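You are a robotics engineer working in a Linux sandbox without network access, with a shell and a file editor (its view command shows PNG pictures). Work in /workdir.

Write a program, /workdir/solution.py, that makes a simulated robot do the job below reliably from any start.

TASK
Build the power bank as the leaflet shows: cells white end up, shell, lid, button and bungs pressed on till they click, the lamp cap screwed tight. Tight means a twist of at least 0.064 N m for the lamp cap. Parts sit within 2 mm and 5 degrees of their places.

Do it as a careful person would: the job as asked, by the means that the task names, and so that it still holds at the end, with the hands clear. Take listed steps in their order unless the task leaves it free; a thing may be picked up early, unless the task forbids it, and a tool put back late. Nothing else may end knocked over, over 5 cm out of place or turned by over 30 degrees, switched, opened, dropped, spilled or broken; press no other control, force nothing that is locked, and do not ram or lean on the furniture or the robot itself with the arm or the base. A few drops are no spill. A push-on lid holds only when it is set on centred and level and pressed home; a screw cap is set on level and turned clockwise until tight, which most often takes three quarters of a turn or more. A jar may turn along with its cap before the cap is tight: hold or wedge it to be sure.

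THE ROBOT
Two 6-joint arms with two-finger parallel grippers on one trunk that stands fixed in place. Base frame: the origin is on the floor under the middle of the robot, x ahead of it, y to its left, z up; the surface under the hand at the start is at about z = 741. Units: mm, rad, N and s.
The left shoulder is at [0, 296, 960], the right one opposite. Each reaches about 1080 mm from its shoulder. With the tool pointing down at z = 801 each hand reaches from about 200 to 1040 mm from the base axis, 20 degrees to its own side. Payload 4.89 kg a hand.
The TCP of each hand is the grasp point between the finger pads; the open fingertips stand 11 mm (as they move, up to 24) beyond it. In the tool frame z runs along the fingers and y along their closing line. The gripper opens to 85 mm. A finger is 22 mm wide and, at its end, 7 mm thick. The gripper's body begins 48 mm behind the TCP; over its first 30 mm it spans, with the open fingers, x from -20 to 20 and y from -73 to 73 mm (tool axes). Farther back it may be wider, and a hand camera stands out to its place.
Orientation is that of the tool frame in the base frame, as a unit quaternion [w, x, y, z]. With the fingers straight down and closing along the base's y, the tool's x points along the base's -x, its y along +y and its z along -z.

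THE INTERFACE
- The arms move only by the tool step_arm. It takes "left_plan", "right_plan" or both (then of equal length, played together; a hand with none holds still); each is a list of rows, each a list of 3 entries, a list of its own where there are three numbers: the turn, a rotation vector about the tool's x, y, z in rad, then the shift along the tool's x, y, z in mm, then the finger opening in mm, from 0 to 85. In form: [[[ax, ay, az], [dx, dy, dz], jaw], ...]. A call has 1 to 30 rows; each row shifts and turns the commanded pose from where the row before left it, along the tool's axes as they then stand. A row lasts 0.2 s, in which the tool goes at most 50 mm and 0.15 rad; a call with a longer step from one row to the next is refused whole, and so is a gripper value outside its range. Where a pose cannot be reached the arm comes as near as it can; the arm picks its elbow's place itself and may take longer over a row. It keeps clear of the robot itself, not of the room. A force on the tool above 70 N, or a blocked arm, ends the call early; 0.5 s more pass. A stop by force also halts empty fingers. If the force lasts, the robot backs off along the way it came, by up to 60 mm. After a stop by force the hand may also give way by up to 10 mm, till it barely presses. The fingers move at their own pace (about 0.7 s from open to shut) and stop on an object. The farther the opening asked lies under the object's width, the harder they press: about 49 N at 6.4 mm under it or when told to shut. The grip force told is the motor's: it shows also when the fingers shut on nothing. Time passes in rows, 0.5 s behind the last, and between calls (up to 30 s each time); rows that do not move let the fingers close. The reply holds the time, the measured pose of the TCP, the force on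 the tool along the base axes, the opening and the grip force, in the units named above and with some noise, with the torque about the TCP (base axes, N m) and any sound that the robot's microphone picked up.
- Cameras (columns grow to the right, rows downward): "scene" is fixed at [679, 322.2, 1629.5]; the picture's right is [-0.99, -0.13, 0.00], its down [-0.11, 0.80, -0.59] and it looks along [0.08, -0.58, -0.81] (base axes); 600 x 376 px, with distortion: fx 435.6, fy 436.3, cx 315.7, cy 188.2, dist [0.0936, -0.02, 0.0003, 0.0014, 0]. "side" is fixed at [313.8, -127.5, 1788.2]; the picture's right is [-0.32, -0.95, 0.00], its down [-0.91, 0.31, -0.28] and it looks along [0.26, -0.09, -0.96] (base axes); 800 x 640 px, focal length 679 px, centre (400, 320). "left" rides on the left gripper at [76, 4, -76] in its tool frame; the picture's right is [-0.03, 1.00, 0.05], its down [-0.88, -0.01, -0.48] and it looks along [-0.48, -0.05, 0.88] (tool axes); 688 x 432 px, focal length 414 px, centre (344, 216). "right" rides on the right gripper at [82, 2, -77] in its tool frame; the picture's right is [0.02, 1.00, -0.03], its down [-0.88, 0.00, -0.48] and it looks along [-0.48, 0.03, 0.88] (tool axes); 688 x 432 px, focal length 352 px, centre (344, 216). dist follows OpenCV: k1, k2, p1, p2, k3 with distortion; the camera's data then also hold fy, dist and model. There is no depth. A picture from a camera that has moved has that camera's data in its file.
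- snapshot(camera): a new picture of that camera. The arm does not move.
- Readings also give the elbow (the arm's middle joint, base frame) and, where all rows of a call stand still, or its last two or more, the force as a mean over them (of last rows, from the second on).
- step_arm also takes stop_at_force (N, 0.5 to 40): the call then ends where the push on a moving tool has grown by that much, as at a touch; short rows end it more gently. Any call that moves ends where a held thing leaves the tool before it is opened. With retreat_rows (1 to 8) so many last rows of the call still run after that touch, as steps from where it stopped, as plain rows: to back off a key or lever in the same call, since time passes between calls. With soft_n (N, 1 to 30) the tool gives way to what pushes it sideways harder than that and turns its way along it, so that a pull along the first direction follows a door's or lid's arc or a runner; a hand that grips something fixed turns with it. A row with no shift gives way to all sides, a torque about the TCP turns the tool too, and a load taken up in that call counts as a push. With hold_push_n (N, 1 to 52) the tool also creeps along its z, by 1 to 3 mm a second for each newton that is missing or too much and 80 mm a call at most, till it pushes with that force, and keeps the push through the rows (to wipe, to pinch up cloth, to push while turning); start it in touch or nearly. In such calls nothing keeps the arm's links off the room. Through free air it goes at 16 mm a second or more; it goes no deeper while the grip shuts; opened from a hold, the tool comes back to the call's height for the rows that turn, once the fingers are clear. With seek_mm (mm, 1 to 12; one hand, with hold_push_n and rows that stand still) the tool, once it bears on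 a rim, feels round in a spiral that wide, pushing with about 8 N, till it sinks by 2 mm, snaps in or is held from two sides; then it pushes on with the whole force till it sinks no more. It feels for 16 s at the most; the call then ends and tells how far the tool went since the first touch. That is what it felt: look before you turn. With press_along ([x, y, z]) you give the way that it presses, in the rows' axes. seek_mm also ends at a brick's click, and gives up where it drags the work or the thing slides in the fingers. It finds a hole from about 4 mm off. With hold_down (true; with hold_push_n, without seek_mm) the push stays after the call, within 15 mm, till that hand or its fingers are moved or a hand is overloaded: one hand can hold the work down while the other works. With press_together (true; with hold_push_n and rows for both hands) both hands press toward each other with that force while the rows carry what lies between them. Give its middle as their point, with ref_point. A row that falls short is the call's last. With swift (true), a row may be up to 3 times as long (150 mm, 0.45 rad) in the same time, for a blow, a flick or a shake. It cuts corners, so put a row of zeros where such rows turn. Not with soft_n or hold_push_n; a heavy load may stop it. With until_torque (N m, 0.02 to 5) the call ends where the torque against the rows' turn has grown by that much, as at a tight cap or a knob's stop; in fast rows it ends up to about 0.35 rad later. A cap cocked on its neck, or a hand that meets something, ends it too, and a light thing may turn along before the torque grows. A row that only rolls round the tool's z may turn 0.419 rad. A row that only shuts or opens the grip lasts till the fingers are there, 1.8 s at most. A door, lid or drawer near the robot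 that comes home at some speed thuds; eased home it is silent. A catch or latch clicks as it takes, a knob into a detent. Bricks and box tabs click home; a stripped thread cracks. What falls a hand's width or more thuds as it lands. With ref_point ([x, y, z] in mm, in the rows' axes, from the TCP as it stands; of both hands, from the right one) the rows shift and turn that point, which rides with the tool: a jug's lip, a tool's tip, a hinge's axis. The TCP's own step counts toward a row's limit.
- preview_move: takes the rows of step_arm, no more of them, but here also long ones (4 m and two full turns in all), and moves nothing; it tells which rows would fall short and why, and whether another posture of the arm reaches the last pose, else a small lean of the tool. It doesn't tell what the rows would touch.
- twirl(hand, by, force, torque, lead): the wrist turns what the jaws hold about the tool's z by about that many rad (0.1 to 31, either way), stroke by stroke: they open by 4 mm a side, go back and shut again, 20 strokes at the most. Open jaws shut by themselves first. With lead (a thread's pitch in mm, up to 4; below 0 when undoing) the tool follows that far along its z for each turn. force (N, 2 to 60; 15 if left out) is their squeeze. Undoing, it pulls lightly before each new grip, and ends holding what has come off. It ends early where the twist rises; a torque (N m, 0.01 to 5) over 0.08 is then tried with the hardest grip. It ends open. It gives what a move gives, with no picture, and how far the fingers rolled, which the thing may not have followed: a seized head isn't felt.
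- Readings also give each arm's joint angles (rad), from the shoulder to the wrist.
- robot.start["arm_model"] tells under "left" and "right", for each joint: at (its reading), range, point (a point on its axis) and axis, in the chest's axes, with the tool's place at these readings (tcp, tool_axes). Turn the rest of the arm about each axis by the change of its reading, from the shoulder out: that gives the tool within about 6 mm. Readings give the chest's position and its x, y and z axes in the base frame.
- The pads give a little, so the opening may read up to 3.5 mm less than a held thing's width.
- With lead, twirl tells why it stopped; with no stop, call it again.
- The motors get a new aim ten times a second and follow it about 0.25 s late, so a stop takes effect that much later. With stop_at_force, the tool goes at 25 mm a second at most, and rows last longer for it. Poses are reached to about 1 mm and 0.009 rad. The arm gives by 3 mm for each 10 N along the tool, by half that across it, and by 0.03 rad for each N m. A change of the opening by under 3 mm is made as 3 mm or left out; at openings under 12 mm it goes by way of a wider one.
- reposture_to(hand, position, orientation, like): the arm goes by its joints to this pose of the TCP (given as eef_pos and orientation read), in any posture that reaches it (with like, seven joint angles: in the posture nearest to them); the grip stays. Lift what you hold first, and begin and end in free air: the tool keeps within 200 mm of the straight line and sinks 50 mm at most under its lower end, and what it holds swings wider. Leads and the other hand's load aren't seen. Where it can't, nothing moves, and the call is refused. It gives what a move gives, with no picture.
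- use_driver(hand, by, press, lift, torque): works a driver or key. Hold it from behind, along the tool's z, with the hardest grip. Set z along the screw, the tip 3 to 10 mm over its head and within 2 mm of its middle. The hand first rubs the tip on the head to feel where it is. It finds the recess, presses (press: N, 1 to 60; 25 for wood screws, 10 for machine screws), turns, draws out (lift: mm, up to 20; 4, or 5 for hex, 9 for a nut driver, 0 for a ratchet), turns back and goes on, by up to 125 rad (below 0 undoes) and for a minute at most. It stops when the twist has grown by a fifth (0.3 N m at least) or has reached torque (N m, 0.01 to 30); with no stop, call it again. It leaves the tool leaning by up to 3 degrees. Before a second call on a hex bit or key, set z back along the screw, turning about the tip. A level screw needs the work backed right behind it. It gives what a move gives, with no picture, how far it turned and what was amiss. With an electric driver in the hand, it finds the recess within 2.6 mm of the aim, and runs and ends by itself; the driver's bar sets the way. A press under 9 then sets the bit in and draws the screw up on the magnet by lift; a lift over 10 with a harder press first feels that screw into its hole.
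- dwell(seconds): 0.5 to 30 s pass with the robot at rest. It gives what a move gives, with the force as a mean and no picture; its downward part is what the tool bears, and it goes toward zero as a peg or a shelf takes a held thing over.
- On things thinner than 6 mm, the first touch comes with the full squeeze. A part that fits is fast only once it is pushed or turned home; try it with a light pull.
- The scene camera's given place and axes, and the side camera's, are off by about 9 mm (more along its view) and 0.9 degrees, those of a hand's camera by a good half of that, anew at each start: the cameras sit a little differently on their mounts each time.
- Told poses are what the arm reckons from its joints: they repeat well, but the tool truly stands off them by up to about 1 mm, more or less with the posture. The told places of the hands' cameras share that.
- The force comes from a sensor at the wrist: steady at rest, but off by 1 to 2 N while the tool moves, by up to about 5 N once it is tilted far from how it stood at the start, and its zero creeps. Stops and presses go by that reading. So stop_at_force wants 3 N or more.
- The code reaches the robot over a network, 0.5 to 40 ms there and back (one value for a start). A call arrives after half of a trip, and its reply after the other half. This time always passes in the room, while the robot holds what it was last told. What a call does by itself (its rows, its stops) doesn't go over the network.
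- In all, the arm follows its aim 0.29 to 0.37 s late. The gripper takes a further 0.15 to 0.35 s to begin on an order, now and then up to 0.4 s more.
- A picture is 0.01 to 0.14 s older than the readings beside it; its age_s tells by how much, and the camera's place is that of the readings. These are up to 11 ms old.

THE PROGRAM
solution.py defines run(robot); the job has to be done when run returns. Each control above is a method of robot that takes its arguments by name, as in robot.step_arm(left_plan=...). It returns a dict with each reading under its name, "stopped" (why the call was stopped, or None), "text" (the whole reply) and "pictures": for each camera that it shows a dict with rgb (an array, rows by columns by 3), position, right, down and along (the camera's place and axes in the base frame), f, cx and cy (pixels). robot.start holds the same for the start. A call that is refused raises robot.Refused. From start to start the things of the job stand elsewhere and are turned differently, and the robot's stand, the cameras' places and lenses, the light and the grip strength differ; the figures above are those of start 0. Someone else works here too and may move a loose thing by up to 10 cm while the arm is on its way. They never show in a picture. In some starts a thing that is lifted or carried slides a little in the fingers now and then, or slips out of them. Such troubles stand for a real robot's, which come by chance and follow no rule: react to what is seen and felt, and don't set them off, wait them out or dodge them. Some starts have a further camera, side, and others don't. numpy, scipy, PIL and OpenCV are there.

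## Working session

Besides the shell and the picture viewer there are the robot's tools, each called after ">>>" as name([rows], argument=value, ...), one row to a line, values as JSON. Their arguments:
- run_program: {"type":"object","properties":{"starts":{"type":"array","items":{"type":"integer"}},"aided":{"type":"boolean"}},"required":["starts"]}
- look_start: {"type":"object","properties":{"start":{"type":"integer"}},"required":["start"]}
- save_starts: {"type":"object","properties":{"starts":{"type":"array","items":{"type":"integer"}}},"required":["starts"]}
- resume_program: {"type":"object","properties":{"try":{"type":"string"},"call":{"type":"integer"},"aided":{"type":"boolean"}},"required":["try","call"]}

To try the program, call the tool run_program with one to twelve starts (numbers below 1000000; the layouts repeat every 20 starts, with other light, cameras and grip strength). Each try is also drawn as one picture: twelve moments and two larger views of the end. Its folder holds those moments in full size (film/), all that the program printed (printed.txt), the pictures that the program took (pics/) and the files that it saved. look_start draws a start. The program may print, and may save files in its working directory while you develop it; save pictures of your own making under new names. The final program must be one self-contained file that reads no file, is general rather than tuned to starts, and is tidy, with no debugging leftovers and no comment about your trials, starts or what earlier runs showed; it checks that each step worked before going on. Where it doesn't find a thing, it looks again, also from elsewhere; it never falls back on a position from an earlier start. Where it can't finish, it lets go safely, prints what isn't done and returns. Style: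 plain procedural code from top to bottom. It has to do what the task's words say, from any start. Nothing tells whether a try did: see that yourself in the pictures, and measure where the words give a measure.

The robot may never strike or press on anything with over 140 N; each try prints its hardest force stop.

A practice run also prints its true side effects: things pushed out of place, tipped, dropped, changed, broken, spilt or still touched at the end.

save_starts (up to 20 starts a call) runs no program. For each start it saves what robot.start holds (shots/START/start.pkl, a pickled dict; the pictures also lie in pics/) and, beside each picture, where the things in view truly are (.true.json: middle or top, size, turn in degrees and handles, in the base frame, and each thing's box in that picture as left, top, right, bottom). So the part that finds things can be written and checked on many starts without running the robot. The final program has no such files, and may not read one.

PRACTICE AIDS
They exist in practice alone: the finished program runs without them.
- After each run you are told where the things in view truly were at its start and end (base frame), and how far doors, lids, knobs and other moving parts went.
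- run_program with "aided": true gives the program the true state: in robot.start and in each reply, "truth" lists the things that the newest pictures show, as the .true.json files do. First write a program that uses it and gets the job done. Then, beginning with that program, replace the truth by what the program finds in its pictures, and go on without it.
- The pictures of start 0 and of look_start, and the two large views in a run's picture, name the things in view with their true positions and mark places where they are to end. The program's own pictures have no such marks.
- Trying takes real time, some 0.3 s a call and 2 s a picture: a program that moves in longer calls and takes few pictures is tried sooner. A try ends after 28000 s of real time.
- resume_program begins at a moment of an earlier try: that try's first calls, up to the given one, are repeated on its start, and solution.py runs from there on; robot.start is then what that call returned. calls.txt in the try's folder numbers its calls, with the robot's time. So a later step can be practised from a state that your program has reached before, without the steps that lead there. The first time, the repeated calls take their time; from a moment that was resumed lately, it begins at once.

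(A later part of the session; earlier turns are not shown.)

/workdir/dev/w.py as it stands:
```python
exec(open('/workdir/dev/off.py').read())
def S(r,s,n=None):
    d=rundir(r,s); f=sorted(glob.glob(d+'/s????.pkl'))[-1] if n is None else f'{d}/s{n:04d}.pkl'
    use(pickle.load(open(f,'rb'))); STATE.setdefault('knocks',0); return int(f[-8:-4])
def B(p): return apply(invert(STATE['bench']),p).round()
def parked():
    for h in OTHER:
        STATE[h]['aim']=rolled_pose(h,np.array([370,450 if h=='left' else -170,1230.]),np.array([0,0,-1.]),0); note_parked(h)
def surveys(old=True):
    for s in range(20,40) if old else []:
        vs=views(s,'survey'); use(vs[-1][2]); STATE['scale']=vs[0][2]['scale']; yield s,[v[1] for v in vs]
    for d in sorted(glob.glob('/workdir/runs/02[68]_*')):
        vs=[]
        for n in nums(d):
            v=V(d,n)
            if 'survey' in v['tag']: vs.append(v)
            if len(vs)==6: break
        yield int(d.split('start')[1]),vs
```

```bash
cd /workdir/dev; cat src/h_grasp.py src/i_carry.py
```

```text
# ---------------------------------------------------------------- choosing a grip

def grip_of(hold):
    """The tool's pose in the part's frame."""
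    scale = STATE["scale"]
    tool = DOWN @ spin(0, hold["tilt"], 0)
    pad = apply(tool, [[x, 0, tip_depth(hold["width"] * scale) - z] for x in range(-11, 12) for z in range(30)])
    lift = hold["low"] * scale - pad[:, 2].min()
    middle = pad[pad[:, 2] + lift <= hold["high"] * scale, 0].mean()
    place = upright([*np.multiply(hold["point"], scale), lift], hold["yaw"])
    return invert(hold["frame"]) @ place @ shift(hold["aside"] - middle, 0, 0) @ tool


def jaw_for(hold):
    return min(85.0, hold["width"] * STATE["scale"] + hold["spare"])


def hand_gap(tool, jaw, things):
    """The room in mm that the hand has to spare from the table and these things."""
    balls = moved_balls(tool, hand_balls(jaw))
    large = balls[:, 3] > 10
    balls[:, 3] += 3 * large
    return min((balls[:, 2] - balls[:, 3] - 12 * large).min() - STATE["table"] + 2.5, things_gap(balls, things))


def backed(tool, distance):
    return tool @ shift(0, 0, -distance)


def holds_of(kind, pose, askew=False):
    """The holds on a part. If it lies askew, the same faces may also be taken from whichever side is up."""
    holds = PARTS[kind]["holds"]
    for plain in [way for way in holds if askew and way["tilt"] == way["aside"] == 0]:
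        centre = invert(plain["frame"]) @ upright([*plain["point"], (plain["low"] + plain["high"]) / 2], plain["yaw"])
        up = (pose @ centre)[2]
        frame = invert(centre @ spin(0, np.arctan2(up[0], up[2]), 0))
        (x, y, z), frame[:3, 3] = -frame[:3, 3], 0
        heights = apply(frame, PARTS[kind]["hull"])[:, 2]
        low = max(z - 7, heights.min() + min(1.5, np.ptp(heights) - 2.5))
        holds = holds + hold(plain["width"], low, z + 1, [(x, y)], BOTH_WAYS, STEEP + FLAT + (-.57, -.75), (0, -3, 3),
                             plain["cost"], frame=frame, spare=9, squeeze=plain["squeeze"], fetch=plain["fetch"])
    return [{**way, "grip": grip_of(way)} for way in holds]


def access(hand, kind, pose, hold, others):
    """The best way to have this hold on a part at this pose, as (cost, tool pose); the cost is infinite if there is none."""
    jaw, grip = jaw_for(hold), hold["grip"]
    best = np.inf, None
    for turn in PARTS[kind]["turns"]:
        tool = pose @ spin(0, 0, turn) @ grip
        if tool[2, 2] > -0.4 or abs(tool[2, 1]) > 0.7:
            continue
        cost = 0.3 * abs(roll_of(hand, tool)) + 10 * abs(tool[2, 1])
        cost += sum(6 / (1 + (length(apply(snag, PADS) - apply(tool, PADS)).mean() / 12) ** 2) for snag in STATE["snags"])
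        room = cost < best[0] and min(room_gap(hand, place, jaw) for place in (tool, raised(backed(tool, LOOK_BACK), jaw)))
        if room > 5:
            gap = min(hand_gap(backed(tool, back), jaw, others) for back in (0, 12, 25, 45))
            sweep = np.vstack([moved_balls(backed(tool, back), hand_balls(jaw)) for back in range(0, 16, 3)])
            own = things_gap(sweep, [{"kind": kind, "pose": pose}])
            cost += 0.2 * max(0, 20 - room) + 2 * max(0, 3 - gap, 2 - own) + 0.1 * max(0, 10 - gap)
            if min(gap, own) > 0.3 and cost < best[0]:
                best = cost, tool
    return best


def plan(thing, goals, fetching=False, pose=None):
    """The best hand and hold to take a thing from where it is, or from a given pose, to one of the goals, or None."""
    kind, others = thing["kind"], [other for other in STATE["things"] if other is not thing]
    pose = thing["pose"] if pose is None else pose
    best = {"cost": np.inf}
    for hold in sorted(holds_of(kind, pose, thing["askew"]), key=lambda hold: hold["cost"]):
        for hand, extra in (("right", 0), ("left", 3 if fetching or kind in CARDS else np.inf)):
            cost = hold["cost"] + extra + STATE[hand]["shy"]
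            if cost < best["cost"] and "reckoning" in STATE[hand] and (fetching or not hold["fetch"]):
                taking, take = access(hand, kind, pose, hold, others)
                for goal, far in goals:
                    if cost + taking + far < best["cost"]:
                        putting, put = access(hand, kind, goal, hold, others)
                        if cost + taking + far + putting < best["cost"]:
                            best = {"cost": cost + taking + far + putting, "hand": hand, "hold": hold, "take": take,
                                    "goal": put @ invert(hold["grip"])}
    return best if "hand" in best else None


# ---------------------------------------------------------------- picking up and setting down

def close_looks(hand, hover):
    """Two pictures of what lies before the hand at this pose: one from the side, then one from there."""
    high = backed(hover, (raised(hover, 85) - hover)[2, 3] / -hover[2, 2])
    views = []
    for roll in sorted((1.3, -1.3, 0.7, -0.7), key=lambda roll: (-abs(roll), abs(roll_of(hand, hover) + roll))):
        side = raised(high @ spin(0, 0, roll), 85)
        if not views and room_gap(hand, side, 85) > 8:
            travel(hand, side, 85)
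            views.append(snap(hand))
    travel(hand, hover, 85)
    return views + [snap(hand)]


def take_aim(thing, way):
    """Has a close look at a thing. Returns the tool's pose for the planned hold on it."""
    kind, hand = thing["kind"], way["hand"]
    take_turn(hand)
    views = close_looks(hand, backed(way["take"], LOOK_BACK))
    pose, _ = refined(kind, views, thing["pose"], (10, 5, 3, 2), thing["askew"])
    share = refined(kind, views[-1:], pose, (2,), thing["askew"])[1]
    note(kind, hand, way["hold"]["tilt"], way["hold"]["aside"], "cost", way["cost"], "share", share, six(invert(thing["pose"]) @ pose), "z", pose[2, 3] - STATE["table"])
    if share < (0.2 if thing["askew"] else 0.35):
        forget(thing)
        lose(kind, thing["pose"], "is not where it was seen")
    take = pose @ invert(thing["pose"]) @ way["take"]
    thing["pose"] = pose
    take_stock(views)
    if length(apply(take, PADS) - apply(way["take"], PADS)).mean() > 6:
        raise Trouble(f"the {kind} lies otherwise than it seemed")
    return take


def pick_up(thing, way):
    """Takes a thing in the planned way and lifts it."""
    kind, hand, hold = thing["kind"], way["hand"], way["hold"]
    take = take_aim(thing, way)
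    width = hold["width"] * STATE["scale"]
    shut = max(0, width - hold["squeeze"])
    least = (width + shut) / 2
    set_jaw(hand, jaw_for(hold))
    if settle(hand, backed(take, 30)) or glide(hand, take, 4, stop_at_force=6):
        mishap = "could not be reached, as the fingers met something"
    elif not thing["askew"] and noted("last look", refined(kind, [snap(hand)], thing["pose"], (3, 2), kind in CARDS)[1]) < 0.18:
        mishap = "is no longer between the fingers"
    else:
        set_jaw(hand, shut)
        note("grip", opening(hand) - width, STATE["reply"][hand + "_force"])
        mishap = None if max(least, width - 3.5) < opening(hand) < width + 2.5 else "was not gripped as it should be"
    if mishap:
        STATE["snags"].append(take)
        set_jaw(hand, jaw_for(hold))
        glide(hand, backed(take, LOOK_BACK), 9)
        forget(thing)
        lose(kind, thing["pose"], mishap)
    miss = invert(told(hand)) @ take
    STATE[hand]["load"] = {
        "kind": kind, "hold": hold, "least": least, "down": down_in_hand(hand), "askew": thing["askew"],
        "origin": take @ invert(hold["grip"]), "balls": np.insert(hull_of(kind), 3, 2.0, axis=1),
        "grip": shift(miss[0, 3], 0, miss[2, 3]) @ spin(0, rotation_vector(miss)[1], 0) @ invert(hold["grip"])}
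    forget(thing)
    glide(hand, shift(0, 0, 25) @ take, 5)


def down_in_hand(hand):
    """The angle from the fingers' direction to straight down."""
    return np.arctan2(*-STATE[hand]["aim"][2, [0, 2]])


def look_in_hand(hand):
    """Measures how far the load has slid and turned between the pads."""
    load = STATE[hand]["load"]
    kind, grip, card = load["kind"], load["grip"], load["kind"] in CARDS
    view, loops = {**snap(hand), "told": STATE[hand]["mount"]}, held_loops(kind)
    pivot = shift(*apply(grip, 2 * middle_of(kind, STANDING))) if card else shift(0, 0, tip_depth(opening(hand)) - 8)
    downs = np.linspace(load["down"], down_in_hand(hand), 1 + int(15 * abs(load["down"] - down_in_hand(hand))))
    swung = [pivot @ spin(0, turn, 0) @ invert(pivot) @ grip for turn in (np.arange(-0.1, 0.101, 0.01) if card else [0])]
    start = ranked([view], loops, [shift(*apply(spin(0, down, 0), [0, 0, way])) @ pose
                                   for way in np.arange(-14, 20, 0.5) for down in downs for pose in swung])[0]
    axes, aside = pivot @ spin(0, downs.mean(), 0), 2.0 * (len(downs) > 1)
    slid, share, _, _ = fit([view], loops, start, axes, [aside, 0.3, 3, 0.003, 0.05 * card, 0.003], (4, 2, 2))
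    turned, better, _, _ = fit([view], loops, start, axes, [3, 0.3, 3, 0.003, 0.1, 0.003], (12, 6, 3, 2))
    if better > max(share + 0.25, 0.55) and kind not in SMALL:
        slid = turned
    sights = unit(hull_of(kind, grip) - eye(view)[:3, 3])
    if card or length(np.cross(sights, hull_of(kind, slid) - hull_of(kind, grip))).max() > 1.7:
        load["grip"] = slid
    note("in hand", share, better, six(invert(axes) @ slid @ invert(grip) @ axes)[[0, 1, 2, 4]], "" if load["grip"] is grip or card else "SLID")


def holding_at(hand, pose):
    """The tool's pose that brings the load to this pose."""
    return pose @ invert(STATE[hand]["load"]["grip"])


def height_over(hand, goal):
    return (told_load(hand) - goal)[2, 3] / STATE["scale"]


def press(hand, forces):
    """Pushes straight down, harder and harder till a sound is heard, and eases off.

    The hand gives way sideways, since a slanting push would pry the case off the holder.
    """
    zero, heard, pushing = np.array(STATE["reply"][hand + "_force"]), len(STATE["sounds"]), 0
    for force in forces + (3,):
        if len(STATE["sounds"]) == heard or force < pushing:
            aim = STATE[hand]["aim"]
            inward = unit((STATE[hand]["base"] - aim[:3, 3]) * [1, 1, 0])
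            aside = SPLAY * (force - pushing) * inward + GIVE * (STATE["reply"][hand + "_force"] - zero) * [1, 1, 0]
            follow(hand, [shift(*aside * min(row / 3, 1)) @ aim for row in range(1, 7)],
                   hold_push_n=force, press_along=(-aim[2, :3]).tolist())
            pushing = force
            note("press", force, STATE["reply"][hand + "_force"], (told(hand) - aim)[:3, 3], STATE["sounds"])


def lower(hand, goal, step):
    """Lowers the load to a goal, feeling round for it if it stands up on something. Tells whether it went in."""
    entry = step["entry"] * STATE["scale"] + 3
    STATE["sounds"] = []
    for tried, (x, y) in enumerate(PROBES):
        if tried:
            glide(hand, shift(0, 0, max(8, goal[2, 3] + entry + 3 - told_load(hand)[2, 3])) @ STATE[hand]["aim"], 5)
        if x == y == 0:
            travel(hand, raised(holding_at(hand, goal), STATE[hand]["jaw"], load_balls(hand)))
            look_in_hand(hand)
        put = holding_at(hand, goal)
        across = unit(put[:3, 1] * [1, 1, 0])
        put = shift(*x * np.cross(across, [0, 0, -1]) + y * across) @ put
        settle(hand, shift(0, 0, entry) @ put)
        glide(hand, shift(0, 0, -8) @ put, 1.2, stop_at_force=step["push"])
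        note("down", x, y, height_over(hand, goal), STATE["reply"].get("heard"))
        if STATE["sounds"] or height_over(hand, goal) < step["seated"]:
            return True
    return False


def let_go(hand):
    """Opens the fingers and draws them off the load."""
    load, STATE[hand]["load"] = STATE[hand]["load"], None
    set_jaw(hand, jaw_for(load["hold"]))
    glide(hand, backed(STATE[hand]["aim"], 45), 9)


def set_down(hand, goal):
    """Leaves the load at a place. A part that lay askew may settle otherwise, and is looked at anew."""
    kind, askew = STATE[hand]["load"]["kind"], STATE[hand]["load"]["askew"]
    down = lower(hand, goal, stage(kind, None, 20, 5, 4))
    let_go(hand)
    if down and not askew:
        add_loose(kind, goal, fetched=True)
    else:
        STATE["astray"][kind] = goal


def releases(kind, place):
    """The poses from which a part settles into this place when it is let go, each with a cost."""
    poses = [(shift(0, 0, lift) @ place, lift) for lift in ((0, 4, 8) if kind in SMALL else (0,))]
    for lean in PARTS[kind].get("leans", ()) if tilt_of(place) < 0.1 else ():
        edge = shift(np.sign(lean) * hull_of(kind)[:, 0].max(), 0, 0)
        poses.append((place @ edge @ spin(0, lean, 0) @ invert(edge), 10 * abs(lean)))
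    return poses


def free_places(thing):
    """Poses for a thing where a fresh picture shows bare table before the holder, each with a cost."""
    kind, bench = thing["kind"], STATE["bench"]
    take_turn("right")
    view = look_at("right", apply(bench, [-60, -210, 0]), yaw_of(bench) + np.pi / 2, 0.25, 440)
    if view is None:
        return []
    image = np.log(cv2.GaussianBlur(view["rgb"], (0, 0), 1.2) + 25)
    bare = np.float32(cv2.morphologyEx(image, cv2.MORPH_GRADIENT, np.ones((3, 3))).max(2) < 0.06)
    paint(view, padded(thing, 6), bare, 1)
    for other in STATE["things"]:
        if other is not thing:
            paint(view, padded(other, 0), bare, 0)
    x, y = np.meshgrid(np.arange(-460, 360, 2), np.arange(FRONT_Y, 0, 2))
    ground = apply(bench, np.stack([x, y, 0 * x], -1))
    clutter = 1 - sample(bare * view["free"], project(view, ground))
    rests = PARTS[kind]["rests"][:None if thing["askew"] or tilt_of(thing["pose"]) > 0.5 else 1]
    places = []
    for rest in rests:
        for yaw in (0,) if PARTS[kind]["turns"] is ALL_ROUND and not thing["askew"] else ALL_ROUND[::2]:
            outline = apply(spin(0, 0, yaw), rectangle(*np.ptp(hull_of(kind, rest), axis=0)[:2] + 48, 0))
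            foot = cv2.fillConvexPoly(np.zeros((131, 131), np.float32), np.int32(outline[:, :2] / 2 + 65.5), 1)
            costs = 200 * cv2.filter2D(clutter, -1, foot / foot.sum()) + np.hypot(x + 80, y + 200) / 200
            costs[(y + outline[:, 1].min() < FRONT_Y + 30) | (abs(x + 50) > 270)] = np.inf
            for _ in range(4):
                best = np.unravel_index(costs.argmin(), costs.shape)
                if costs[best] < 15:
                    places.append((resting(kind, rest, ground[best], yaw_of(bench) + yaw), costs[best]))
                costs[np.hypot(x - x[best], y - y[best]) < 70] = np.inf
    note("free", len(places), np.sort([cost for _, cost in places])[:12:3])
    return sorted(places, key=lambda place: place[1])


def fetch(thing):
    """Stands a thing on a free place, or else lays it so that this can be done next. Tells whether a hand got at it."""
    places = free_places(thing)
    goals = [[(pose, cost + more) for pose, more in releases(thing["kind"], place)[:None if thing["askew"] else 1]]
             for place, cost in places]
    standing = [goal for group in goals if tilt_of(group[0][0]) < 0.1 for goal in group]
    lying = [group for group in goals if tilt_of(group[0][0]) >= 0.1]
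    way = plan(thing, standing, True)
    for group in lying:
        if way is None or way["cost"] > 40:
            halfway = plan(thing, group, True)
            if halfway and halfway["cost"] < 25 and plan(thing, standing, True, group[0][0]):
                way = halfway
    way = way or plan(thing, sum(lying, []), True)
    if way:
        pick_up(thing, way)
        set_down(way["hand"], way["goal"])
    return way is not None
```

```bash
cd /workdir/dev; cat src/j_build.py; cat hook.py build.sh d8.py
```

```text
# ---------------------------------------------------------------- building

def goal_of(step):
    return fitted("holder")[0]["pose"] @ shift(*np.multiply(step["place"], STATE["scale"]))


def sits_at(pose, goal):
    return np.abs(pose - goal)[:3, 3].max() < 4 and tilt_of(pose) < 0.12


def inspect(hand, kind, goal):
    """The pose in which the part is seen at its goal, or None if it is not."""
    views = close_looks(hand, backed(STATE[hand]["aim"], 25))
    loops = held_loops(kind)[kind == "cell":]
    if kind in CARDS:
        start = ranked(views, loops, [goal @ spin(0, lean, 0) for lean in np.arange(-0.07, 0.071, 0.005)])[0]
        pose, share, _, _ = fit(views, loops, start, goal, [0.3, 1, 2, 0, 0.03, 0.02])
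    else:
        pose, share, _, _ = fit(views, loops, goal, goal, [2, 2, 2, 0, 0, 0.03])
    note("SEEN", kind, share, six(invert(goal) @ pose))
    return pose if share > 0.3 and sits_at(pose, goal) else None


def clicks():
    """How many more parts were heard to snap home than to pop off."""
    return len(STATE["sounds"]) - 2 * STATE["sounds"].count("pop")


def push_on(hand, kind, pose):
    """Pushes on a part's top with the fingertips."""
    hold = holds_of(kind, pose)[0]
    jaw = hold["width"] * STATE["scale"] - 8
    _, tool = access(hand, kind, pose, hold, STATE["things"])
    if tool is not None:
        tool[2, 3] = pose[2, 3] + hold["high"] * STATE["scale"] + tip_depth(jaw)
        travel(hand, backed(tool, 40), jaw)
        settle(hand, backed(tool, 12))
        glide(hand, backed(tool, -5), 1.2, stop_at_force=5)
        press(hand, PUSHES)
        glide(hand, backed(tool, 40), 9)


def reseat_case(hand, wanted):
    """Presses the lid down again if something popped, and fewer clicks than wanted have made up for it."""
    for lid in fitted("lid"):
        if "pop" in STATE["sounds"] and clicks() < wanted:
            push_on(hand, "lid", lid["pose"])


def click_home(hand, kind, goal):
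    """Presses the load on and lets go. If it has not clicked by then, the fingertips push on its top."""
    if clicks() < 1:
        press(hand, PUSHES[:-2])
    note("in", height_over(hand, goal))
    let_go(hand)
    for _ in range(2):
        reseat_case(hand, 1)
        if clicks() < 1:
            push_on(hand, kind, goal)
    reseat_case(hand, 1)
    if clicks() < 1:
        pose = inspect(hand, kind, goal)
        if pose is None or (pose - goal)[2, 3] > 1:
            lose(kind, goal, "did not click")
        print(f"the {kind} is seen to be down in its place, though no click was heard")


def twirl(hand, angle):
    """Turns the cap. Tells whether the wrist felt it go tight."""
    command(hand, "twirl", hand=hand, by=angle, force=25, torque=TWIST, lead=float(np.sign(angle)))
    resync(hand)
    note("twirl", STATE["reply"]["fingers rolled"], STATE["reply"]["stopped"], STATE["sounds"])
    return "torque asked" in str(STATE["reply"]["stopped"])


def screw_home(hand, goal):
    """Turns the cap from its place on the neck till it is tight and is seen to be down on the lid."""
    load, STATE[hand]["load"] = STATE[hand]["load"], None
    pose, home = goal, goal @ shift(0, 0, -THREAD * STATE["scale"])
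    tight = False
    for _ in range(4):
        tool = shift(0, 0, (pose - goal)[2, 3]) @ goal @ load["hold"]["grip"]
        if length((told(hand) - tool)[:3, 3]) > 3:
            set_jaw(hand, jaw_for(load["hold"]))
            settle(hand, backed(tool, 20))
            glide(hand, tool, 4, stop_at_force=6)
        if tight:
            twirl(hand, -5.0)       # it went tight too soon, so it is turned back to find the thread
        tight = twirl(hand, 30.0)
        glide(hand, backed(STATE[hand]["aim"], 45), 9, jaw_for(load["hold"]))
        reseat_case(hand, 0)
        pose = inspect(hand, "cap", shift(0, 0, 1) @ home)
        if pose is None:
            lose("cap", goal, "does not sit on its neck")
        if tight and (pose - home)[2, 3] < 1.4:
            return
    raise Stuck("the cap does not get tight")


def choose(kind, goal):
    """The loose part that is best to take, and the way to take it straight to the goal, if there is one."""
    if not loose(kind):
        search(kind)
    if not loose(kind):
        raise Stuck(f"no loose {kind} is to be seen")
    likely = sorted(loose(kind), key=lambda thing: -thing["share"])[:PARTS[kind]["count"] - len(fitted(kind))]
    options = [(plan(thing, [(goal, 0)]), thing) for thing in likely]
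    way, thing = min(options, key=lambda option: (not sits_at(option[1]["pose"], goal), option[1]["askew"],
                                                  option[0]["cost"] if option[0] else np.inf))
    return thing, way


def fit_part(step):
    """One go at a step. Tells whether the part is now in place, not just brought nearer."""
    kind, goal = step["kind"], goal_of(step)
    thing, way = choose(kind, goal)
    if sits_at(thing["pose"], goal) and not step["finish"]:
        thing["fitted"] = True
        return True
    awkward = way is None or kind not in CARDS and (thing["askew"] or way["cost"] > 7 and not thing["fetched"])
    if awkward and fetch(thing):
        return False
    if way is None:
        forget(thing)
        lose(kind, thing["pose"], "lies where no hand gets at it")
    hand, goal = way["hand"], STATE[way["hand"]]["reckoning"] @ way["goal"]
    pick_up(thing, way)
    if not lower(hand, goal, step):
        raise Trouble(f"the {kind} does not go in")
    if step["finish"] == "screw":
        screw_home(hand, goal)
    elif step["finish"] == "click":
        click_home(hand, kind, goal)
        inspect(hand, kind, goal)  #DEV
    else:
        let_go(hand)
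        if inspect(hand, kind, goal) is None:
            lose(kind, goal, "is not seen in its place")
    STATE["things"].append({"kind": kind, "pose": way["goal"], "fitted": True})
    return True


def make_room():
    """Moves a part that the growing power bank would hem in. Tells whether there is none left."""
    things = STATE["things"]
    case = [{"kind": step["kind"], "pose": goal_of(step)} for step in STEPS if step["finish"]]
    for thing in [thing for kind in SMALL + ("spacer", "plate", "lid") for thing in loose(kind)]:
        if things_gap(np.array([[*thing["pose"][:3, 3], 70]]), case) < 0:
            STATE["things"] = things + case
            way = plan(thing, [(thing["pose"], 0)], fetching=True)
            STATE["things"] = things
            if (way is None or way["cost"] > 12) and not thing["fetched"] and fetch(thing):
                return False
    return True


def clear_hand(hand):
    """Puts back what the hand still holds, and draws it up."""
    arm = STATE[hand]
    if arm["load"]:
        glide(hand, raised(arm["aim"], arm["jaw"], load_balls(hand)), 5)
        set_down(hand, arm["load"]["origin"])
    if raised(arm["aim"], arm["jaw"])[2, 3] > arm["aim"][2, 3] + 1:
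        glide(hand, raised(arm["aim"], arm["jaw"]), 15)


def persist(action, *arguments):
    """Has go after go at something, tidying up in between. Tells whether it got done."""
    for hand in OTHER:
        STATE[hand]["shy"] = 0
    for attempt in range(12):
        try:
            for hand in OTHER if attempt else []:
                clear_hand(hand)
            mark()
            for kind in list(STATE["astray"]):
                search(kind)
            if action(*arguments):
                return True
        except Trouble as trouble:
            print(trouble)
            note("TROUBLE", trouble, STATE["reply"]["stopped"], STATE["reply"].get("heard"))
    return False


def steps_left():
    return STEPS[sum(thing["fitted"] and thing["kind"] != "holder" for thing in STATE["things"]):]


def retire(hand):
    """Leaves the hand empty and out of the way. A load that cannot be put back is set down where it is."""
    for attempt in range(2):
        try:
            if attempt and STATE[hand]["load"]:
                glide(hand, shift(0, 0, STATE["table"] - told(hand)[2, 3]) @ STATE[hand]["aim"], 3, stop_at_force=4)
                let_go(hand)
            clear_hand(hand)
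            return park(hand)
        except (Trouble, Stuck) as trouble:
            print(trouble)


def run(robot):
    STATE.clear()
    STATE.update(robot=robot, reply=robot.start, table=741.0, scale=1.0, things=[], astray={}, stands=[], snags=[],
                 sounds=[], knocks=0, surveys=0)
    for hand in OTHER:
        STATE[hand] = read_arm(robot.start, hand)
        note_parked(hand)
    try:
        for hand in OTHER:
            park(hand)
        find_holder()
        find_parts()
        enlist_left()
        persist(make_room)
        for step in STEPS:
            if not persist(fit_part, step):
                raise Stuck(f"the {step['kind']} could not be fitted")
    except (Trouble, Stuck) as trouble:
        print(trouble)
    for hand in OTHER:
        retire(hand)
    print("not done: " + ", ".join(step["kind"] for step in steps_left()) if steps_left() else "the power bank is built")


import pickle as _pickle, time as _time
np.set_printoptions(precision=2, suppress=True, linewidth=160)
_C = {"call": 0, "truth": None}
class _Spy:
    def __init__(self, robot):
        self._robot, self.start, self.Refused = robot, robot.start, robot.Refused
    def __getattr__(self, name):
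        def call(**k):
            r = getattr(self._robot, name)(**k)
            _C["call"] += 1
            _C["truth"] = r.get("truth")
            if name == "snapshot":
                _C["raw"] = r["pictures"][k["camera"]]["rgb"]
            else:
                with open("log.txt", "a") as f:
                    h = "left" if "left_plan" in k or k.get("hand") == "left" else "right"
                    extra = [l for l in r["text"].split("\n") if not l.startswith(("time_s", "left_", "right_", "chest")) and "joints allow" not in l]
                    print(_C["call"], name[:5], h[0], {a: b for a, b in k.items() if "plan" not in a} or "", r["time_s"], r[h + "_eef_pos"], "F", r[h + "_force"], "M", r[h + "_moment"], "o", r[h + "_opening"], r[h + "_grasp_force"], " | ".join(extra), file=f)
            return r
        return call
def _state():
    state = {k: v for k, v in STATE.items() if k not in ("robot", "reply")}
    state["reply"] = {k: v for k, v in STATE["reply"].items() if k not in ("pictures", "arm_model")}
    for h in ("left", "right"):
        if state[h]["load"]:
            state[h] = {**state[h], "load": {k: v for k, v in state[h]["load"].items() if k != "view"}}
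    return state
_snap = snap
def snap(hand):
    view = _snap(hand)
    raw = {k: view[k] for k in ("hand", "told", "f", "centre", "jaw")}
    raw["png"] = cv2.imencode(".png", _C["raw"])[1]
    import inspect as _i
    tag = "/".join(f.function for f in _i.stack(0)[1:4])
    _pickle.dump({"view": raw, "state": _state(), "truth": _C["truth"], "tag": tag}, open("v%04d.pkl" % _C["call"], "wb"))
    return view
def mark(name=""):
    _pickle.dump(_state(), open("s%04d.pkl" % _C["call"], "wb"))
def note(*a):
    with open("notes.txt", "a") as f:
        print(_C["call"], *[round(float(x), 2) if isinstance(x, (float, np.floating)) else x for x in a], file=f)
def noted(name, value):
    note(name, value); return value
def six(pose):
    return np.r_[pose[:3, 3], np.degrees(rotation_vector(pose))].round(1)
def patch_state():
    for k, v in dict(knocks=0, snags=[], astray={}, surveys=1).items(): STATE.setdefault(k, v)
    STATE["right"].setdefault("reckoning", np.eye(4))
    if STATE["left"].get("calibrated"): STATE["left"].setdefault("reckoning", np.eye(4))
    for h in OTHER: STATE[h].setdefault("shy", 0); STATE[h].setdefault("trail", [])
    for t in STATE["things"]: t.setdefault("askew", False); t.setdefault("fetched", False)
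def build():
    try:
        for step in steps_left()[:globals().get("_STEPS")]:
            if not persist(fit_part, step): break
    except (Trouble, Stuck) as trouble:
        print(trouble)
    for hand in OTHER:
        retire(hand)
    print("left:", len(steps_left()))
_run = run
def run(robot):
    spy = _Spy(robot)
    if "_RESUME" in globals():
        _C["call"] = _RESUME[0]
        STATE.update(_pickle.loads(_RESUME[1]), robot=spy)
        if "right_eef_pos" in robot.start:
            STATE["reply"] = robot.start
        patch_state()
        return globals().get("resumed", build)()
    return _run(spy)
#!/bin/bash
# build.sh [extra files...] : solution.py = src/*.py + extras
cd /workdir/dev; cat src/*.py "$@" > ../solution.py; python3 -m py_compile ../solution.py && rm -rf ../__pycache__
# replay searches offline: d8.py run start kind firstview [...]
exec(open('/workdir/dev/w.py').read())
def replay(r,s,kind,n0,quiet=False):
    d=rundir(r,s); ns=[n for n in nums(d) if n>=n0][:7]
    vs=[V(d,n) for n in ns]; parked()
    T=[t for t in vs[-1]['truth'] or [] if NAMES.get(t['name'])==kind]
    groups=[vs[:3],vs[3:]]
    def lr(point,turns,*a,**k): return groups[len(turns)==4]
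    def sv(): raise Trouble('survey')
    globals().update(look_round=lr,survey=sv)
    t=time.time(); n=len(STATE['things'])
    try: search(kind)
    except Trouble as e: print('  NOT FOUND'); return
    th=STATE['things'][-1]; m=middle_of(kind,th['pose'])
    tr=min(T,key=lambda t:length(m-t['centre'])) if T else None
    print('=>',r,s,kind,n0,th['kind'],'tilt',np.degrees(tilt_of(th['pose'])).round(),th['askew'],tr and ((m-tr['centre']).round(1),tr['tilt']),round(time.time()-t),'s')
    return vs,th
if __name__=='__main__':
    for a in sys.argv[1:]:
        r,s,k,n=a.split(','); replay(int(r),s,k,int(n))
```

```bash
cd /workdir/dev; cat w.py off.py; cat zt.py; cat t4.py t3.py mkresume.py rep.sh; cat d5.py; ls ../runs | tail -30
```

```text
exec(open('/workdir/dev/off.py').read())
def S(r,s,n=None):
    d=rundir(r,s); f=sorted(glob.glob(d+'/s????.pkl'))[-1] if n is None else f'{d}/s{n:04d}.pkl'
    use(pickle.load(open(f,'rb'))); STATE.setdefault('knocks',0); return int(f[-8:-4])
def B(p): return apply(invert(STATE['bench']),p).round()
def parked():
    for h in OTHER:
        STATE[h]['aim']=rolled_pose(h,np.array([370,450 if h=='left' else -170,1230.]),np.array([0,0,-1.]),0); note_parked(h)
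def surveys(old=True):
    for s in range(20,40) if old else []:
        vs=views(s,'survey'); use(vs[-1][2]); STATE['scale']=vs[0][2]['scale']; yield s,[v[1] for v in vs]
    for d in sorted(glob.glob('/workdir/runs/02[68]_*')):
        vs=[]
        for n in nums(d):
            v=V(d,n)
            if 'survey' in v['tag']: vs.append(v)
            if len(vs)==6: break
        yield int(d.split('start')[1]),vs
import glob, pickle, sys, os, time
exec(''.join(open(f).read() for f in sorted(glob.glob('/workdir/dev/src/*.py'))))
np.set_printoptions(precision=2, suppress=True, linewidth=160)
def load(path):
    d = pickle.load(open(path, 'rb'))
    STATE.clear(); STATE.update(d['state'])
    return d['view']
def bgr(view): return np.ascontiguousarray(view['rgb'][..., ::-1])
def sheet(ims, cols, out='/workdir/dev/v.png', sc=1):
    ims = [cv2.resize(i, None, fx=sc, fy=sc, interpolation=cv2.INTER_CUBIC if sc > 1 else cv2.INTER_AREA) for i in ims]
    H = max(i.shape[0] for i in ims); W = max(i.shape[1] for i in ims)
    ims = [cv2.copyMakeBorder(i, 0, H - i.shape[0], 0, W - i.shape[1], 0) for i in ims]
    while len(ims) % cols: ims.append(ims[0] * 0)
    cv2.imwrite(out, np.vstack([np.hstack(ims[j:j + cols]) for j in range(0, len(ims), cols)]))
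TRUTH = pickle.load(open('/workdir/dev/truth.pkl', 'rb'))
def folder(s): return glob.glob(f'/workdir/runs/0[01][901]_start{s}')[-1]
def views(s, tag=None):
    out = []
    for f in sorted(glob.glob(folder(s) + '/v*.pkl')):
        d = pickle.load(open(f, 'rb'))
        t = d['state'].get('tag') or 'calib'
        if tag is None or t == tag:
            out.append((t, d['view'], d['state']))
    return out
def use(state): STATE.clear(); STATE.update(state)
def views(s, tag=None):
    out = []; white = {}
    for f in sorted(glob.glob(folder(s) + '/v*.pkl')):
        d = pickle.load(open(f, 'rb'))
        t = d['state'].get('tag') or 'calib'
        h = d['view']['hand']
        if h not in white or tag is None or t == tag or (not isinstance(tag, str) and t in tag):
            use(d['state'])
            if h in white: STATE[h]['white'] = white[h]
            v = prepared(d['view']); white[h] = STATE[h]['white']
            if tag is None or t == tag or (not isinstance(tag, str) and t in tag):
                out.append((t, v, d['state']))
    return out
def bgr(view): return np.ascontiguousarray(np.clip(view['rgb'][..., ::-1], 0, 255).astype(np.uint8))
NAMES = {'purple cell': 'cell', 'fibre divider': 'divider', 'charging board': 'board', 'cell spacer': 'spacer', 'contact plate': 'plate', 'case shell': 'shell', 'case lid': 'lid', 'lamp cap': 'cap', 'button cap': 'button'}
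def tpose(t):
    c = t['centre']; return upright([c[0], c[1], t['foot_top_z'][0]], np.radians(t['yaw']))
def draw(im, view, loops, pose, col=(0, 0, 255), k=1, o=(0, 0)):
    for pts, n, l in outline_samples(view, eye(view), pose, STATE['scale'], loops):
        for p in (project(view, apply(pose, pts * STATE['scale'])) - o + .5) * k - .5:
            cv2.circle(im, (int(p[0] * 8), int(p[1] * 8)), 8, col, -1, cv2.LINE_AA, 3)
def crop(view, loops, pose, r, n=340):
    c = apply(pose, np.vstack([l['points'] for l in loops]).mean(0) * STATE['scale']); x, y = project(view, c); k = n / 2 / r
    M = np.array([[k, 0, -(x - r - .5) * k - .5], [0, k, -(y - r - .5) * k - .5]])
    im = cv2.warpAffine(bgr(view), M, (n, n), flags=cv2.INTER_CUBIC); draw(im, view, loops, pose, k=k, o=(x - r, y - r)); return im
def rundir(r, s='*'): return glob.glob(f'/workdir/runs/{r:03d}_start{s}')[0]
def V(d, n):
    d = pickle.load(open(f'{d}/v{n:04d}.pkl', 'rb')); use(d['state']); v = d['view']
    v['rgb'] = cv2.imdecode(v.pop('png'), 1); v = prepared(v); v['tag'] = d['tag']; v['truth'] = d['truth']; v['n'] = n
    return v
def nums(d): return [int(f[-8:-4]) for f in sorted(glob.glob(d + '/v????.pkl'))]
def six(pose): return np.r_[pose[:3, 3], np.degrees(rotation_vector(pose))].round(1)
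def note(*a): print(" ", *[round(float(x), 2) if isinstance(x, (float, np.floating)) else x for x in a])
def label(im, t): cv2.putText(im, str(t), (4, 14), 0, .5, (0, 255, 255)); return im
def noted(n,v): return v
def mark(*a): pass
def patch_state():
    for k, v in dict(knocks=0, snags=[], astray={}, surveys=1).items(): STATE.setdefault(k, v)
    STATE["right"].setdefault("reckoning", np.eye(4))
    if STATE["left"].get("calibrated"): STATE["left"].setdefault("reckoning", np.eye(4))
    for h in OTHER: STATE[h].setdefault("shy", 0); STATE[h].setdefault("trail", [])
    for t in STATE.get("things",[]): t.setdefault("askew", False); t.setdefault("fetched", False)
def use(state): STATE.clear(); STATE.update(state); patch_state()
# zt.py run start r name:n,n,n ... crops centred on the truth
exec(open('/workdir/dev/w.py').read())
d=rundir(int(sys.argv[1]),sys.argv[2]); ims=[]
for a in sys.argv[4:]:
    k,ns=a.split(':')
    for n in ns.split(','):
        v=V(d,int(n)); t=[t for t in v['truth'] if NAMES.get(t['name'])==k]
        t=max(t,key=lambda t:t.get('tilt',0)); x,y=project(v,np.array(t['centre']))
        r=0.62*max(max(t['size']),40)*v['f']/length(eye(v)[:3,3]-t['centre']); q=160/r
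        ims.append(label(cv2.warpAffine(bgr(v),np.array([[q,0,-(x-r)*q],[0,q,-(y-r)*q]]),(320,320),flags=cv2.INTER_CUBIC),f"{n} {t.get('tilt')}"))
sheet(ims,int(sys.argv[3]))

def overturn(kind):
  for attempt in range(2):
    thing = loose(kind)[0]
    places = free_places(thing)
    thing["askew"] = True
    goals = []
    for place, cost in places:
        for yaw in ALL_ROUND[::2] if kind in ("cap", "button") else (0,):
            for lean in (-1.2, 1.2) if kind not in SMALL else (0.6, 0.9, 1.1, 1.3, 1.57):
                for lift in (0,) if kind not in SMALL else (0, 10, 20, 35):
                    goals.append((resting(kind, spin(0, lean, 0) @ DOWN, place[:3, 3], yaw_of(place) + yaw, lift), cost + lift * _LIFT + 30 * abs(lean)))
    way = plan(thing, goals, True)
    note("overturn", kind, way and (way["cost"], way["hold"]["tilt"], way["hold"]["point"], tilt_of(way["goal"])))
    if way:
        pick_up(thing, way)
        set_down(way["hand"], way["goal"])
        return way
    for place, cost in places:
        if plan(thing, goals, True, place):
            thing["askew"] = False
            way = plan(thing, [(place, 0)], True)
            if way:
                pick_up(thing, way)
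                set_down(way["hand"], way["goal"])
                break
            thing["askew"] = True
def resumed():
    for kind in _KINDS:
        try:
            way = overturn(kind)
            if way:
                mark()
                point = np.r_[middle_of(kind, way["goal"])[:2], STATE["table"] + 20]
                look_round(point, (1.1, 0, -1.1), 0.2, 360)
                t = [t for t in _C["truth"] if kind in t["name"] and (kind != "cap" or "lamp" in t["name"])][0]
                note("TRUE", t)
                look_round(np.array(t["centre"]), (2.3, 0.8, -0.8, -2.3), -0.3, 190 + length(np.ptp(hull_of(kind), axis=0)), low=True)
        except Trouble as t:
            print(t)
            for h in OTHER: clear_hand(h)
    mark()

def examine_views(hand, middle):
    for yaw, tilt in ((2.2, 0.3), (0.9, 0.0), (-0.7, 0.0), (-2.2, 0.3)):
        look_at(hand, middle, heading_to(hand, middle) + yaw, tilt - 0.2, 210)
def build():
    rng = np.random.default_rng(int(STATE["table"] * 1000))
    bench = STATE["bench"]
    places = [(x, y) for y in (-170, -250) for x in (-240, -150, -60, 30, 120)]
    for kind, (x, y) in zip(("cell", "divider", "board", "bung", "cap", "plate", "bung", "spacer", "button", "lid"), places):
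        try:
            thing = loose(kind)[0]
            others = [o for o in STATE["things"] if o is not thing]
            over = rng.random() < 0.6 and kind not in CARDS or kind in ("plate", "spacer", "lid")
            best = None
            for h in PARTS[kind]["holds"]:
                c, take = access("right", kind, thing["pose"], h, others)
                c += 30 * abs(h["tilt"] - (0.75 if over else 0))
                if take is not None and (best is None or c < best["cost"]):
                    best = {"cost": c, "hand": "right", "hold": h, "take": take}
            if best is None: continue
            pick_up(thing, best)
            point = apply(bench, [x, y, 95])
            along = unit(apply(bench, [0.3, 1, -0.1]) - bench[:3, 3])
            goals = [rolled_pose("right", point, along, r) for r in np.arange(-2.9, 2.9, 0.1)]
            goals = [g for g in goals if abs(g[2, 1]) < 0.15]
            goal = min(goals, key=lambda g: (g @ STATE["right"]["load"]["grip"])[2, 2] if over else -g[2, 0])
            goal = raised(goal, STATE["right"]["jaw"], load_balls("right"))
            travel("right", goal)
            goal = shift(0, 0, -25) @ goal
            glide("right", goal, 10)
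            STATE["right"]["load"] = None
            set_jaw("right", 85)
            note("dropped", kind, over, goal[2, 3] - STATE["table"])
            STATE["tag"] = kind
            for yaw in (0.9, -0.9):
                look_at("right", apply(bench, [x, y, 20]), yaw, 0.2, 330)
            examine_views("right", apply(bench, [x, y + 15, 10]))
            mark()
        except Trouble as t:
            print(t); STATE["right"]["load"] = None; clear_hands()
    park("right")
import sys,glob
d=glob.glob(f'/workdir/runs/{int(sys.argv[1]):03d}_start'+(sys.argv[3] if len(sys.argv)>3 else '*'))[0]; n=int(sys.argv[2])
open('/workdir/dev/resume.py','w').write('\n_RESUME = (%d, %r)\n'%(n,open(f'{d}/s{n:04d}.pkl','rb').read()))
#!/bin/bash
# rep.sh RUN : troubles per start
for d in /workdir/runs/$(printf %03d $1)_*; do echo "== ${d##*start} $(tail -1 $d/printed.txt)"; grep -E "TROUBLE|SLID|examined|pop|missing \['|^[0-9]+ left" $d/notes.txt | cut -c1-${2:-110}; done
exec(open('/workdir/dev/w.py').read())
def note(*a): pass
for s,vs in surveys():
    t=time.time()
    h=STATE['right']['holder'] if s<40 else STATE['things'][0]['pose']; vs=[v for v in vs if v['hand']=='right' or s not in (20,38,39)]
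    set_bench(h); STATE['stands']=[]
    ok=find_leaflet(vs); take_stock(vs)
    bad=[]
    for th in STATE['things'][1:]:
        T=[t_ for t_ in TRUTH[s%20] if any(n in t_['name'] and k==th['kind'] for n,k in NAMES.items())]
        if T:
            e=min(length(np.array(t_['centre'][:2])-middle_of(th['kind'],th['pose'])[:2]) for t_ in T)
            if e>5: bad.append((th['kind'],round(e),round(th['share'],2)))
    print(s,ok,'missing',missing(),'n',len(STATE['things']),'bad',bad,'lid',[round(t_['share'],2) for t_ in loose('lid')],round(time.time()-t))
028_start98
028_start99
029_start88
029_start93
029_start96
029_start99
030_start83
030_start87
030_start88
030_start89
030_start92
030_start93
030_start95
030_start98
030_start99
031_start100
031_start101
031_start102
031_start104
031_start105
031_start106
031_start107
031_start109
031_start110
031_start111
031_start114
031_start116
032_start116
033_start104
034_start104
```

```bash
cd /workdir/dev; time python3 d8.py 34,104,lid,105 31,111,board,305 31,102,lid,509
```

```text
  sighting lid 0.83 [-210.29 -243.6    12.56]
  ends 0.0 0.0 -0.04 0.0
  examined lid 0.84 0.64 [-214.6 -245.5   -0.9] 1.1
  ends -0.0 0.0 -0.03 0.0
  examined lid 0.41 0.65 [-214.4 -245.4   -0.8] 0.16
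=> 34 104 lid 105 lid tilt 0.0 False (array([-0.2,  0.5,  2.1]), 180) 3 s
  sighting board 0.94 [-176.72   70.81   41.49]
  ends -0.11 0.07
  examined board 0.64 0.27 [-172.2   67.8   64.3] 169.06
  ends -0.06 0.06
  examined board 0.47 0.29 [-177.3   71.4   57.5] 177.91
  sighting board 0.43 [-186.54   70.54   24.  ]
  ends -0.11 0.07
  examined board 0.64 0.27 [-172.2   67.8   64.3] 169.06
  ends -0.08 0.06
  examined board 0.22 0.31 [-186.7   51.8   34.9] 90.8
  sighting board 0.42 [-186.5    81.02   14.67]
  NOT FOUND
  sighting lid 0.96 [-214.31 -220.72    6.04]
  ends -0.04 0.0 0.44 0.0
  examined lid 0.89 0.92 [-213.4 -219.7   -1.3] 0.23
  ends 0.44 0.0 -0.04 0.0
  examined lid 0.48 0.92 [-213.4 -219.7   -1.3] 0.24
=> 31 102 lid 509 lid tilt 0.0 False (array([1.4, 0.6, 0.6]), 0) 2 s
real	0m7.546s
user	0m7.629s
sys	0m0.136s
```

```bash
cd /workdir/dev; python3 d8.py 34,104,spacer,179 34,104,cap,219 33,104,cap,175 31,114,plate,419 31,100,button,494 | grep -v sighting; ls ../runs/031_start111/v03[012]*; grep -n -B3 -A12 "^30[0-9] " ../runs/031_start111/notes.txt | head -50
```

```text
  ends 0.0 0.46
  examined spacer 0.66 0.62 [  52.9 -280.5   14.9] 179.96
  ends 0.46 0.0
  examined spacer 0.36 0.61 [  52.9 -280.5   15. ] 179.85
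=> 34 104 spacer 179 spacer tilt 180.0 True (array([-0.4,  0.4,  3. ]), 180) 3 s
  ends 0.44 0.0
  examined cap 0.94 0.96 [  -4.8 -185.5   15. ] 179.84
  ends 0.44 0.0
  examined cap 0.48 0.96 [  -4.8 -185.5   15. ] 179.94
=> 34 104 cap 219 cap tilt 180.0 True (array([-0.5,  0.7,  2.6]), 180) 9 s
  ends 0.47 0.0
  examined cap 0.96 0.96 [ 147.5 -134.7   15.1] 179.98
  ends 0.47 0.0
  examined cap 0.48 0.95 [ 147.5 -134.7   15. ] 179.93
=> 33 104 cap 175 cap tilt 180.0 True (array([-0. ,  0.7,  2.6]), 180) 7 s
  ends -0.1 0.0
  examined plate 0.93 0.97 [ -9.9 140.4  10.9] 177.05
  ends -0.1 0.0
  examined plate 0.43 0.99 [ -9.9 140.4  10.9] 177.1
=> 31 114 plate 419 plate tilt 180.0 True (array([-0.2, -0.6,  0.4]), 177) 1 s
  ends 0.0 -0.1
  examined button 0.97 1.0 [ -71.4 -263.6    0.6] 1.51
  ends 0.0 -0.1
  examined button 0.46 1.0 [ -71.4 -263.5    0.6] 0.57
=> 31 100 button 494 button tilt 0.0 False (array([-0.7,  1.1, -0.8]), 0) 1 s
../runs/031_start111/v0302.pkl
../runs/031_start111/v0307.pkl
../runs/031_start111/v0309.pkl
../runs/031_start111/v0311.pkl
../runs/031_start111/v0313.pkl
../runs/031_start111/v0315.pkl
../runs/031_start111/v0317.pkl
../runs/031_start111/v0319.pkl
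../runs/031_start111/v0321.pkl
../runs/031_start111/v0323.pkl
../runs/031_start111/v0325.pkl
../runs/031_start111/v0327.pkl
../runs/031_start111/v0329.pkl
55-282 down 0 0 -3.65 None
56-288 SEEN divider 0.84 [-1.1  0.3 -1.1 -0.   0.7 -0.1]
57-292 board right 0.25 0 cost 3.19 share 1.0 [-0.1  0.3  0.   0.   0.   0.4] z 3.26
58:302 last look 0.0
59:304 TROUBLE the board is no longer between the fingers None None
60-311 sighting board 0.94 [-176.72   70.81   41.49]
61-319 ends 0.06 0.29
62-319 examined board 0.64 0.27 [-172.2   67.8   64.3] 169.06
63-319 sighting board 0.43 [-186.54   70.54   24.  ]
64-327 ends 0.22 0.0
65-327 examined board 0.64 0.22 [-170.5   68.6   66.2] 168.68
66-327 sighting board 0.42 [-186.5    81.02   14.67]
67-339 sighting board 0.96 [-176.79   70.58   41.73]
68-339 sighting board 0.5 [-174.37   76.32   39.2 ]
69-339 sighting board 0.33 [-178.98   79.61   28.2 ]
70-351 sighting board 0.94 [-176.76   70.88   42.04]
71-351 sighting board 0.37 [-176.7    68.22   47.34]
```

```bash
cd /workdir/dev; python3 zt.py 31 111 4 board:302,307,309,311,313,315,317,319; tail -30 ../runs/031_start111/notes.txt | head -5; sed -n 70,90p ../runs/031_start111/notes.txt
```

```text
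632 down 0 0 -0.83 None
633 twirl 18.33 None []
638 SEEN cap 0.96 [-0.3 -0.5 -1.5  0.   0.  -0.9]
642 twirl 0.14 the twist at the wrist rose to the torque asked for []
647 SEEN cap 0.93 [ 0.3 -0.9 -2.1  0.   0.  -0.5]
351 sighting board 0.94 [-176.76   70.88   42.04]
351 sighting board 0.37 [-176.7    68.22   47.34]
351 sighting board 0.27 [-181.78   59.28   49.34]
357 board left -0.2 0 cost 6.88 share 1.0 [ 0.7  0.9 -0.1  0.   0.   0.3] z 3.74
361 last look 1.0
362 grip 0.17 [-0.1, -0.5, 0.9]
365 in hand 0.69 0.8 [-0.  -0.5 -0.   1.2] 
368 down 0 0 -1.24 None
374 SEEN board 0.44 [-0.1  0.1 -1.2  0.   3.4 -0. ]
381 spacer right 0 0 cost 1.05 share 0.94 [-0.4 -0.1 -0.4  0.   0.  -0.1] z -0.5
392 last look 0.47
393 grip 0.03 [0.0, -0.3, 0.0]
396 in hand 0.44 0.46 [-0.  -0.3  0.4  0. ] 
405 down 0 0 -1.05 None
411 SEEN spacer 0.66 [ 0.2 -0.6 -0.4  0.   0.  -0.3]
413 free 48 [0.   0.   0.   0.01]
419 plate left 0.75 0 cost 9.96 share 0.96 [1.5 0.1 0.8 0.  0.  0.1] z 9.93
430 last look 0.99
431 grip 0.15 [-0.3, 0.6, 0.9]
434 in hand 0.9 1.0 [-0.  -1.2  0.6 -0. ] 
443 down 0 0 1.13 None
```

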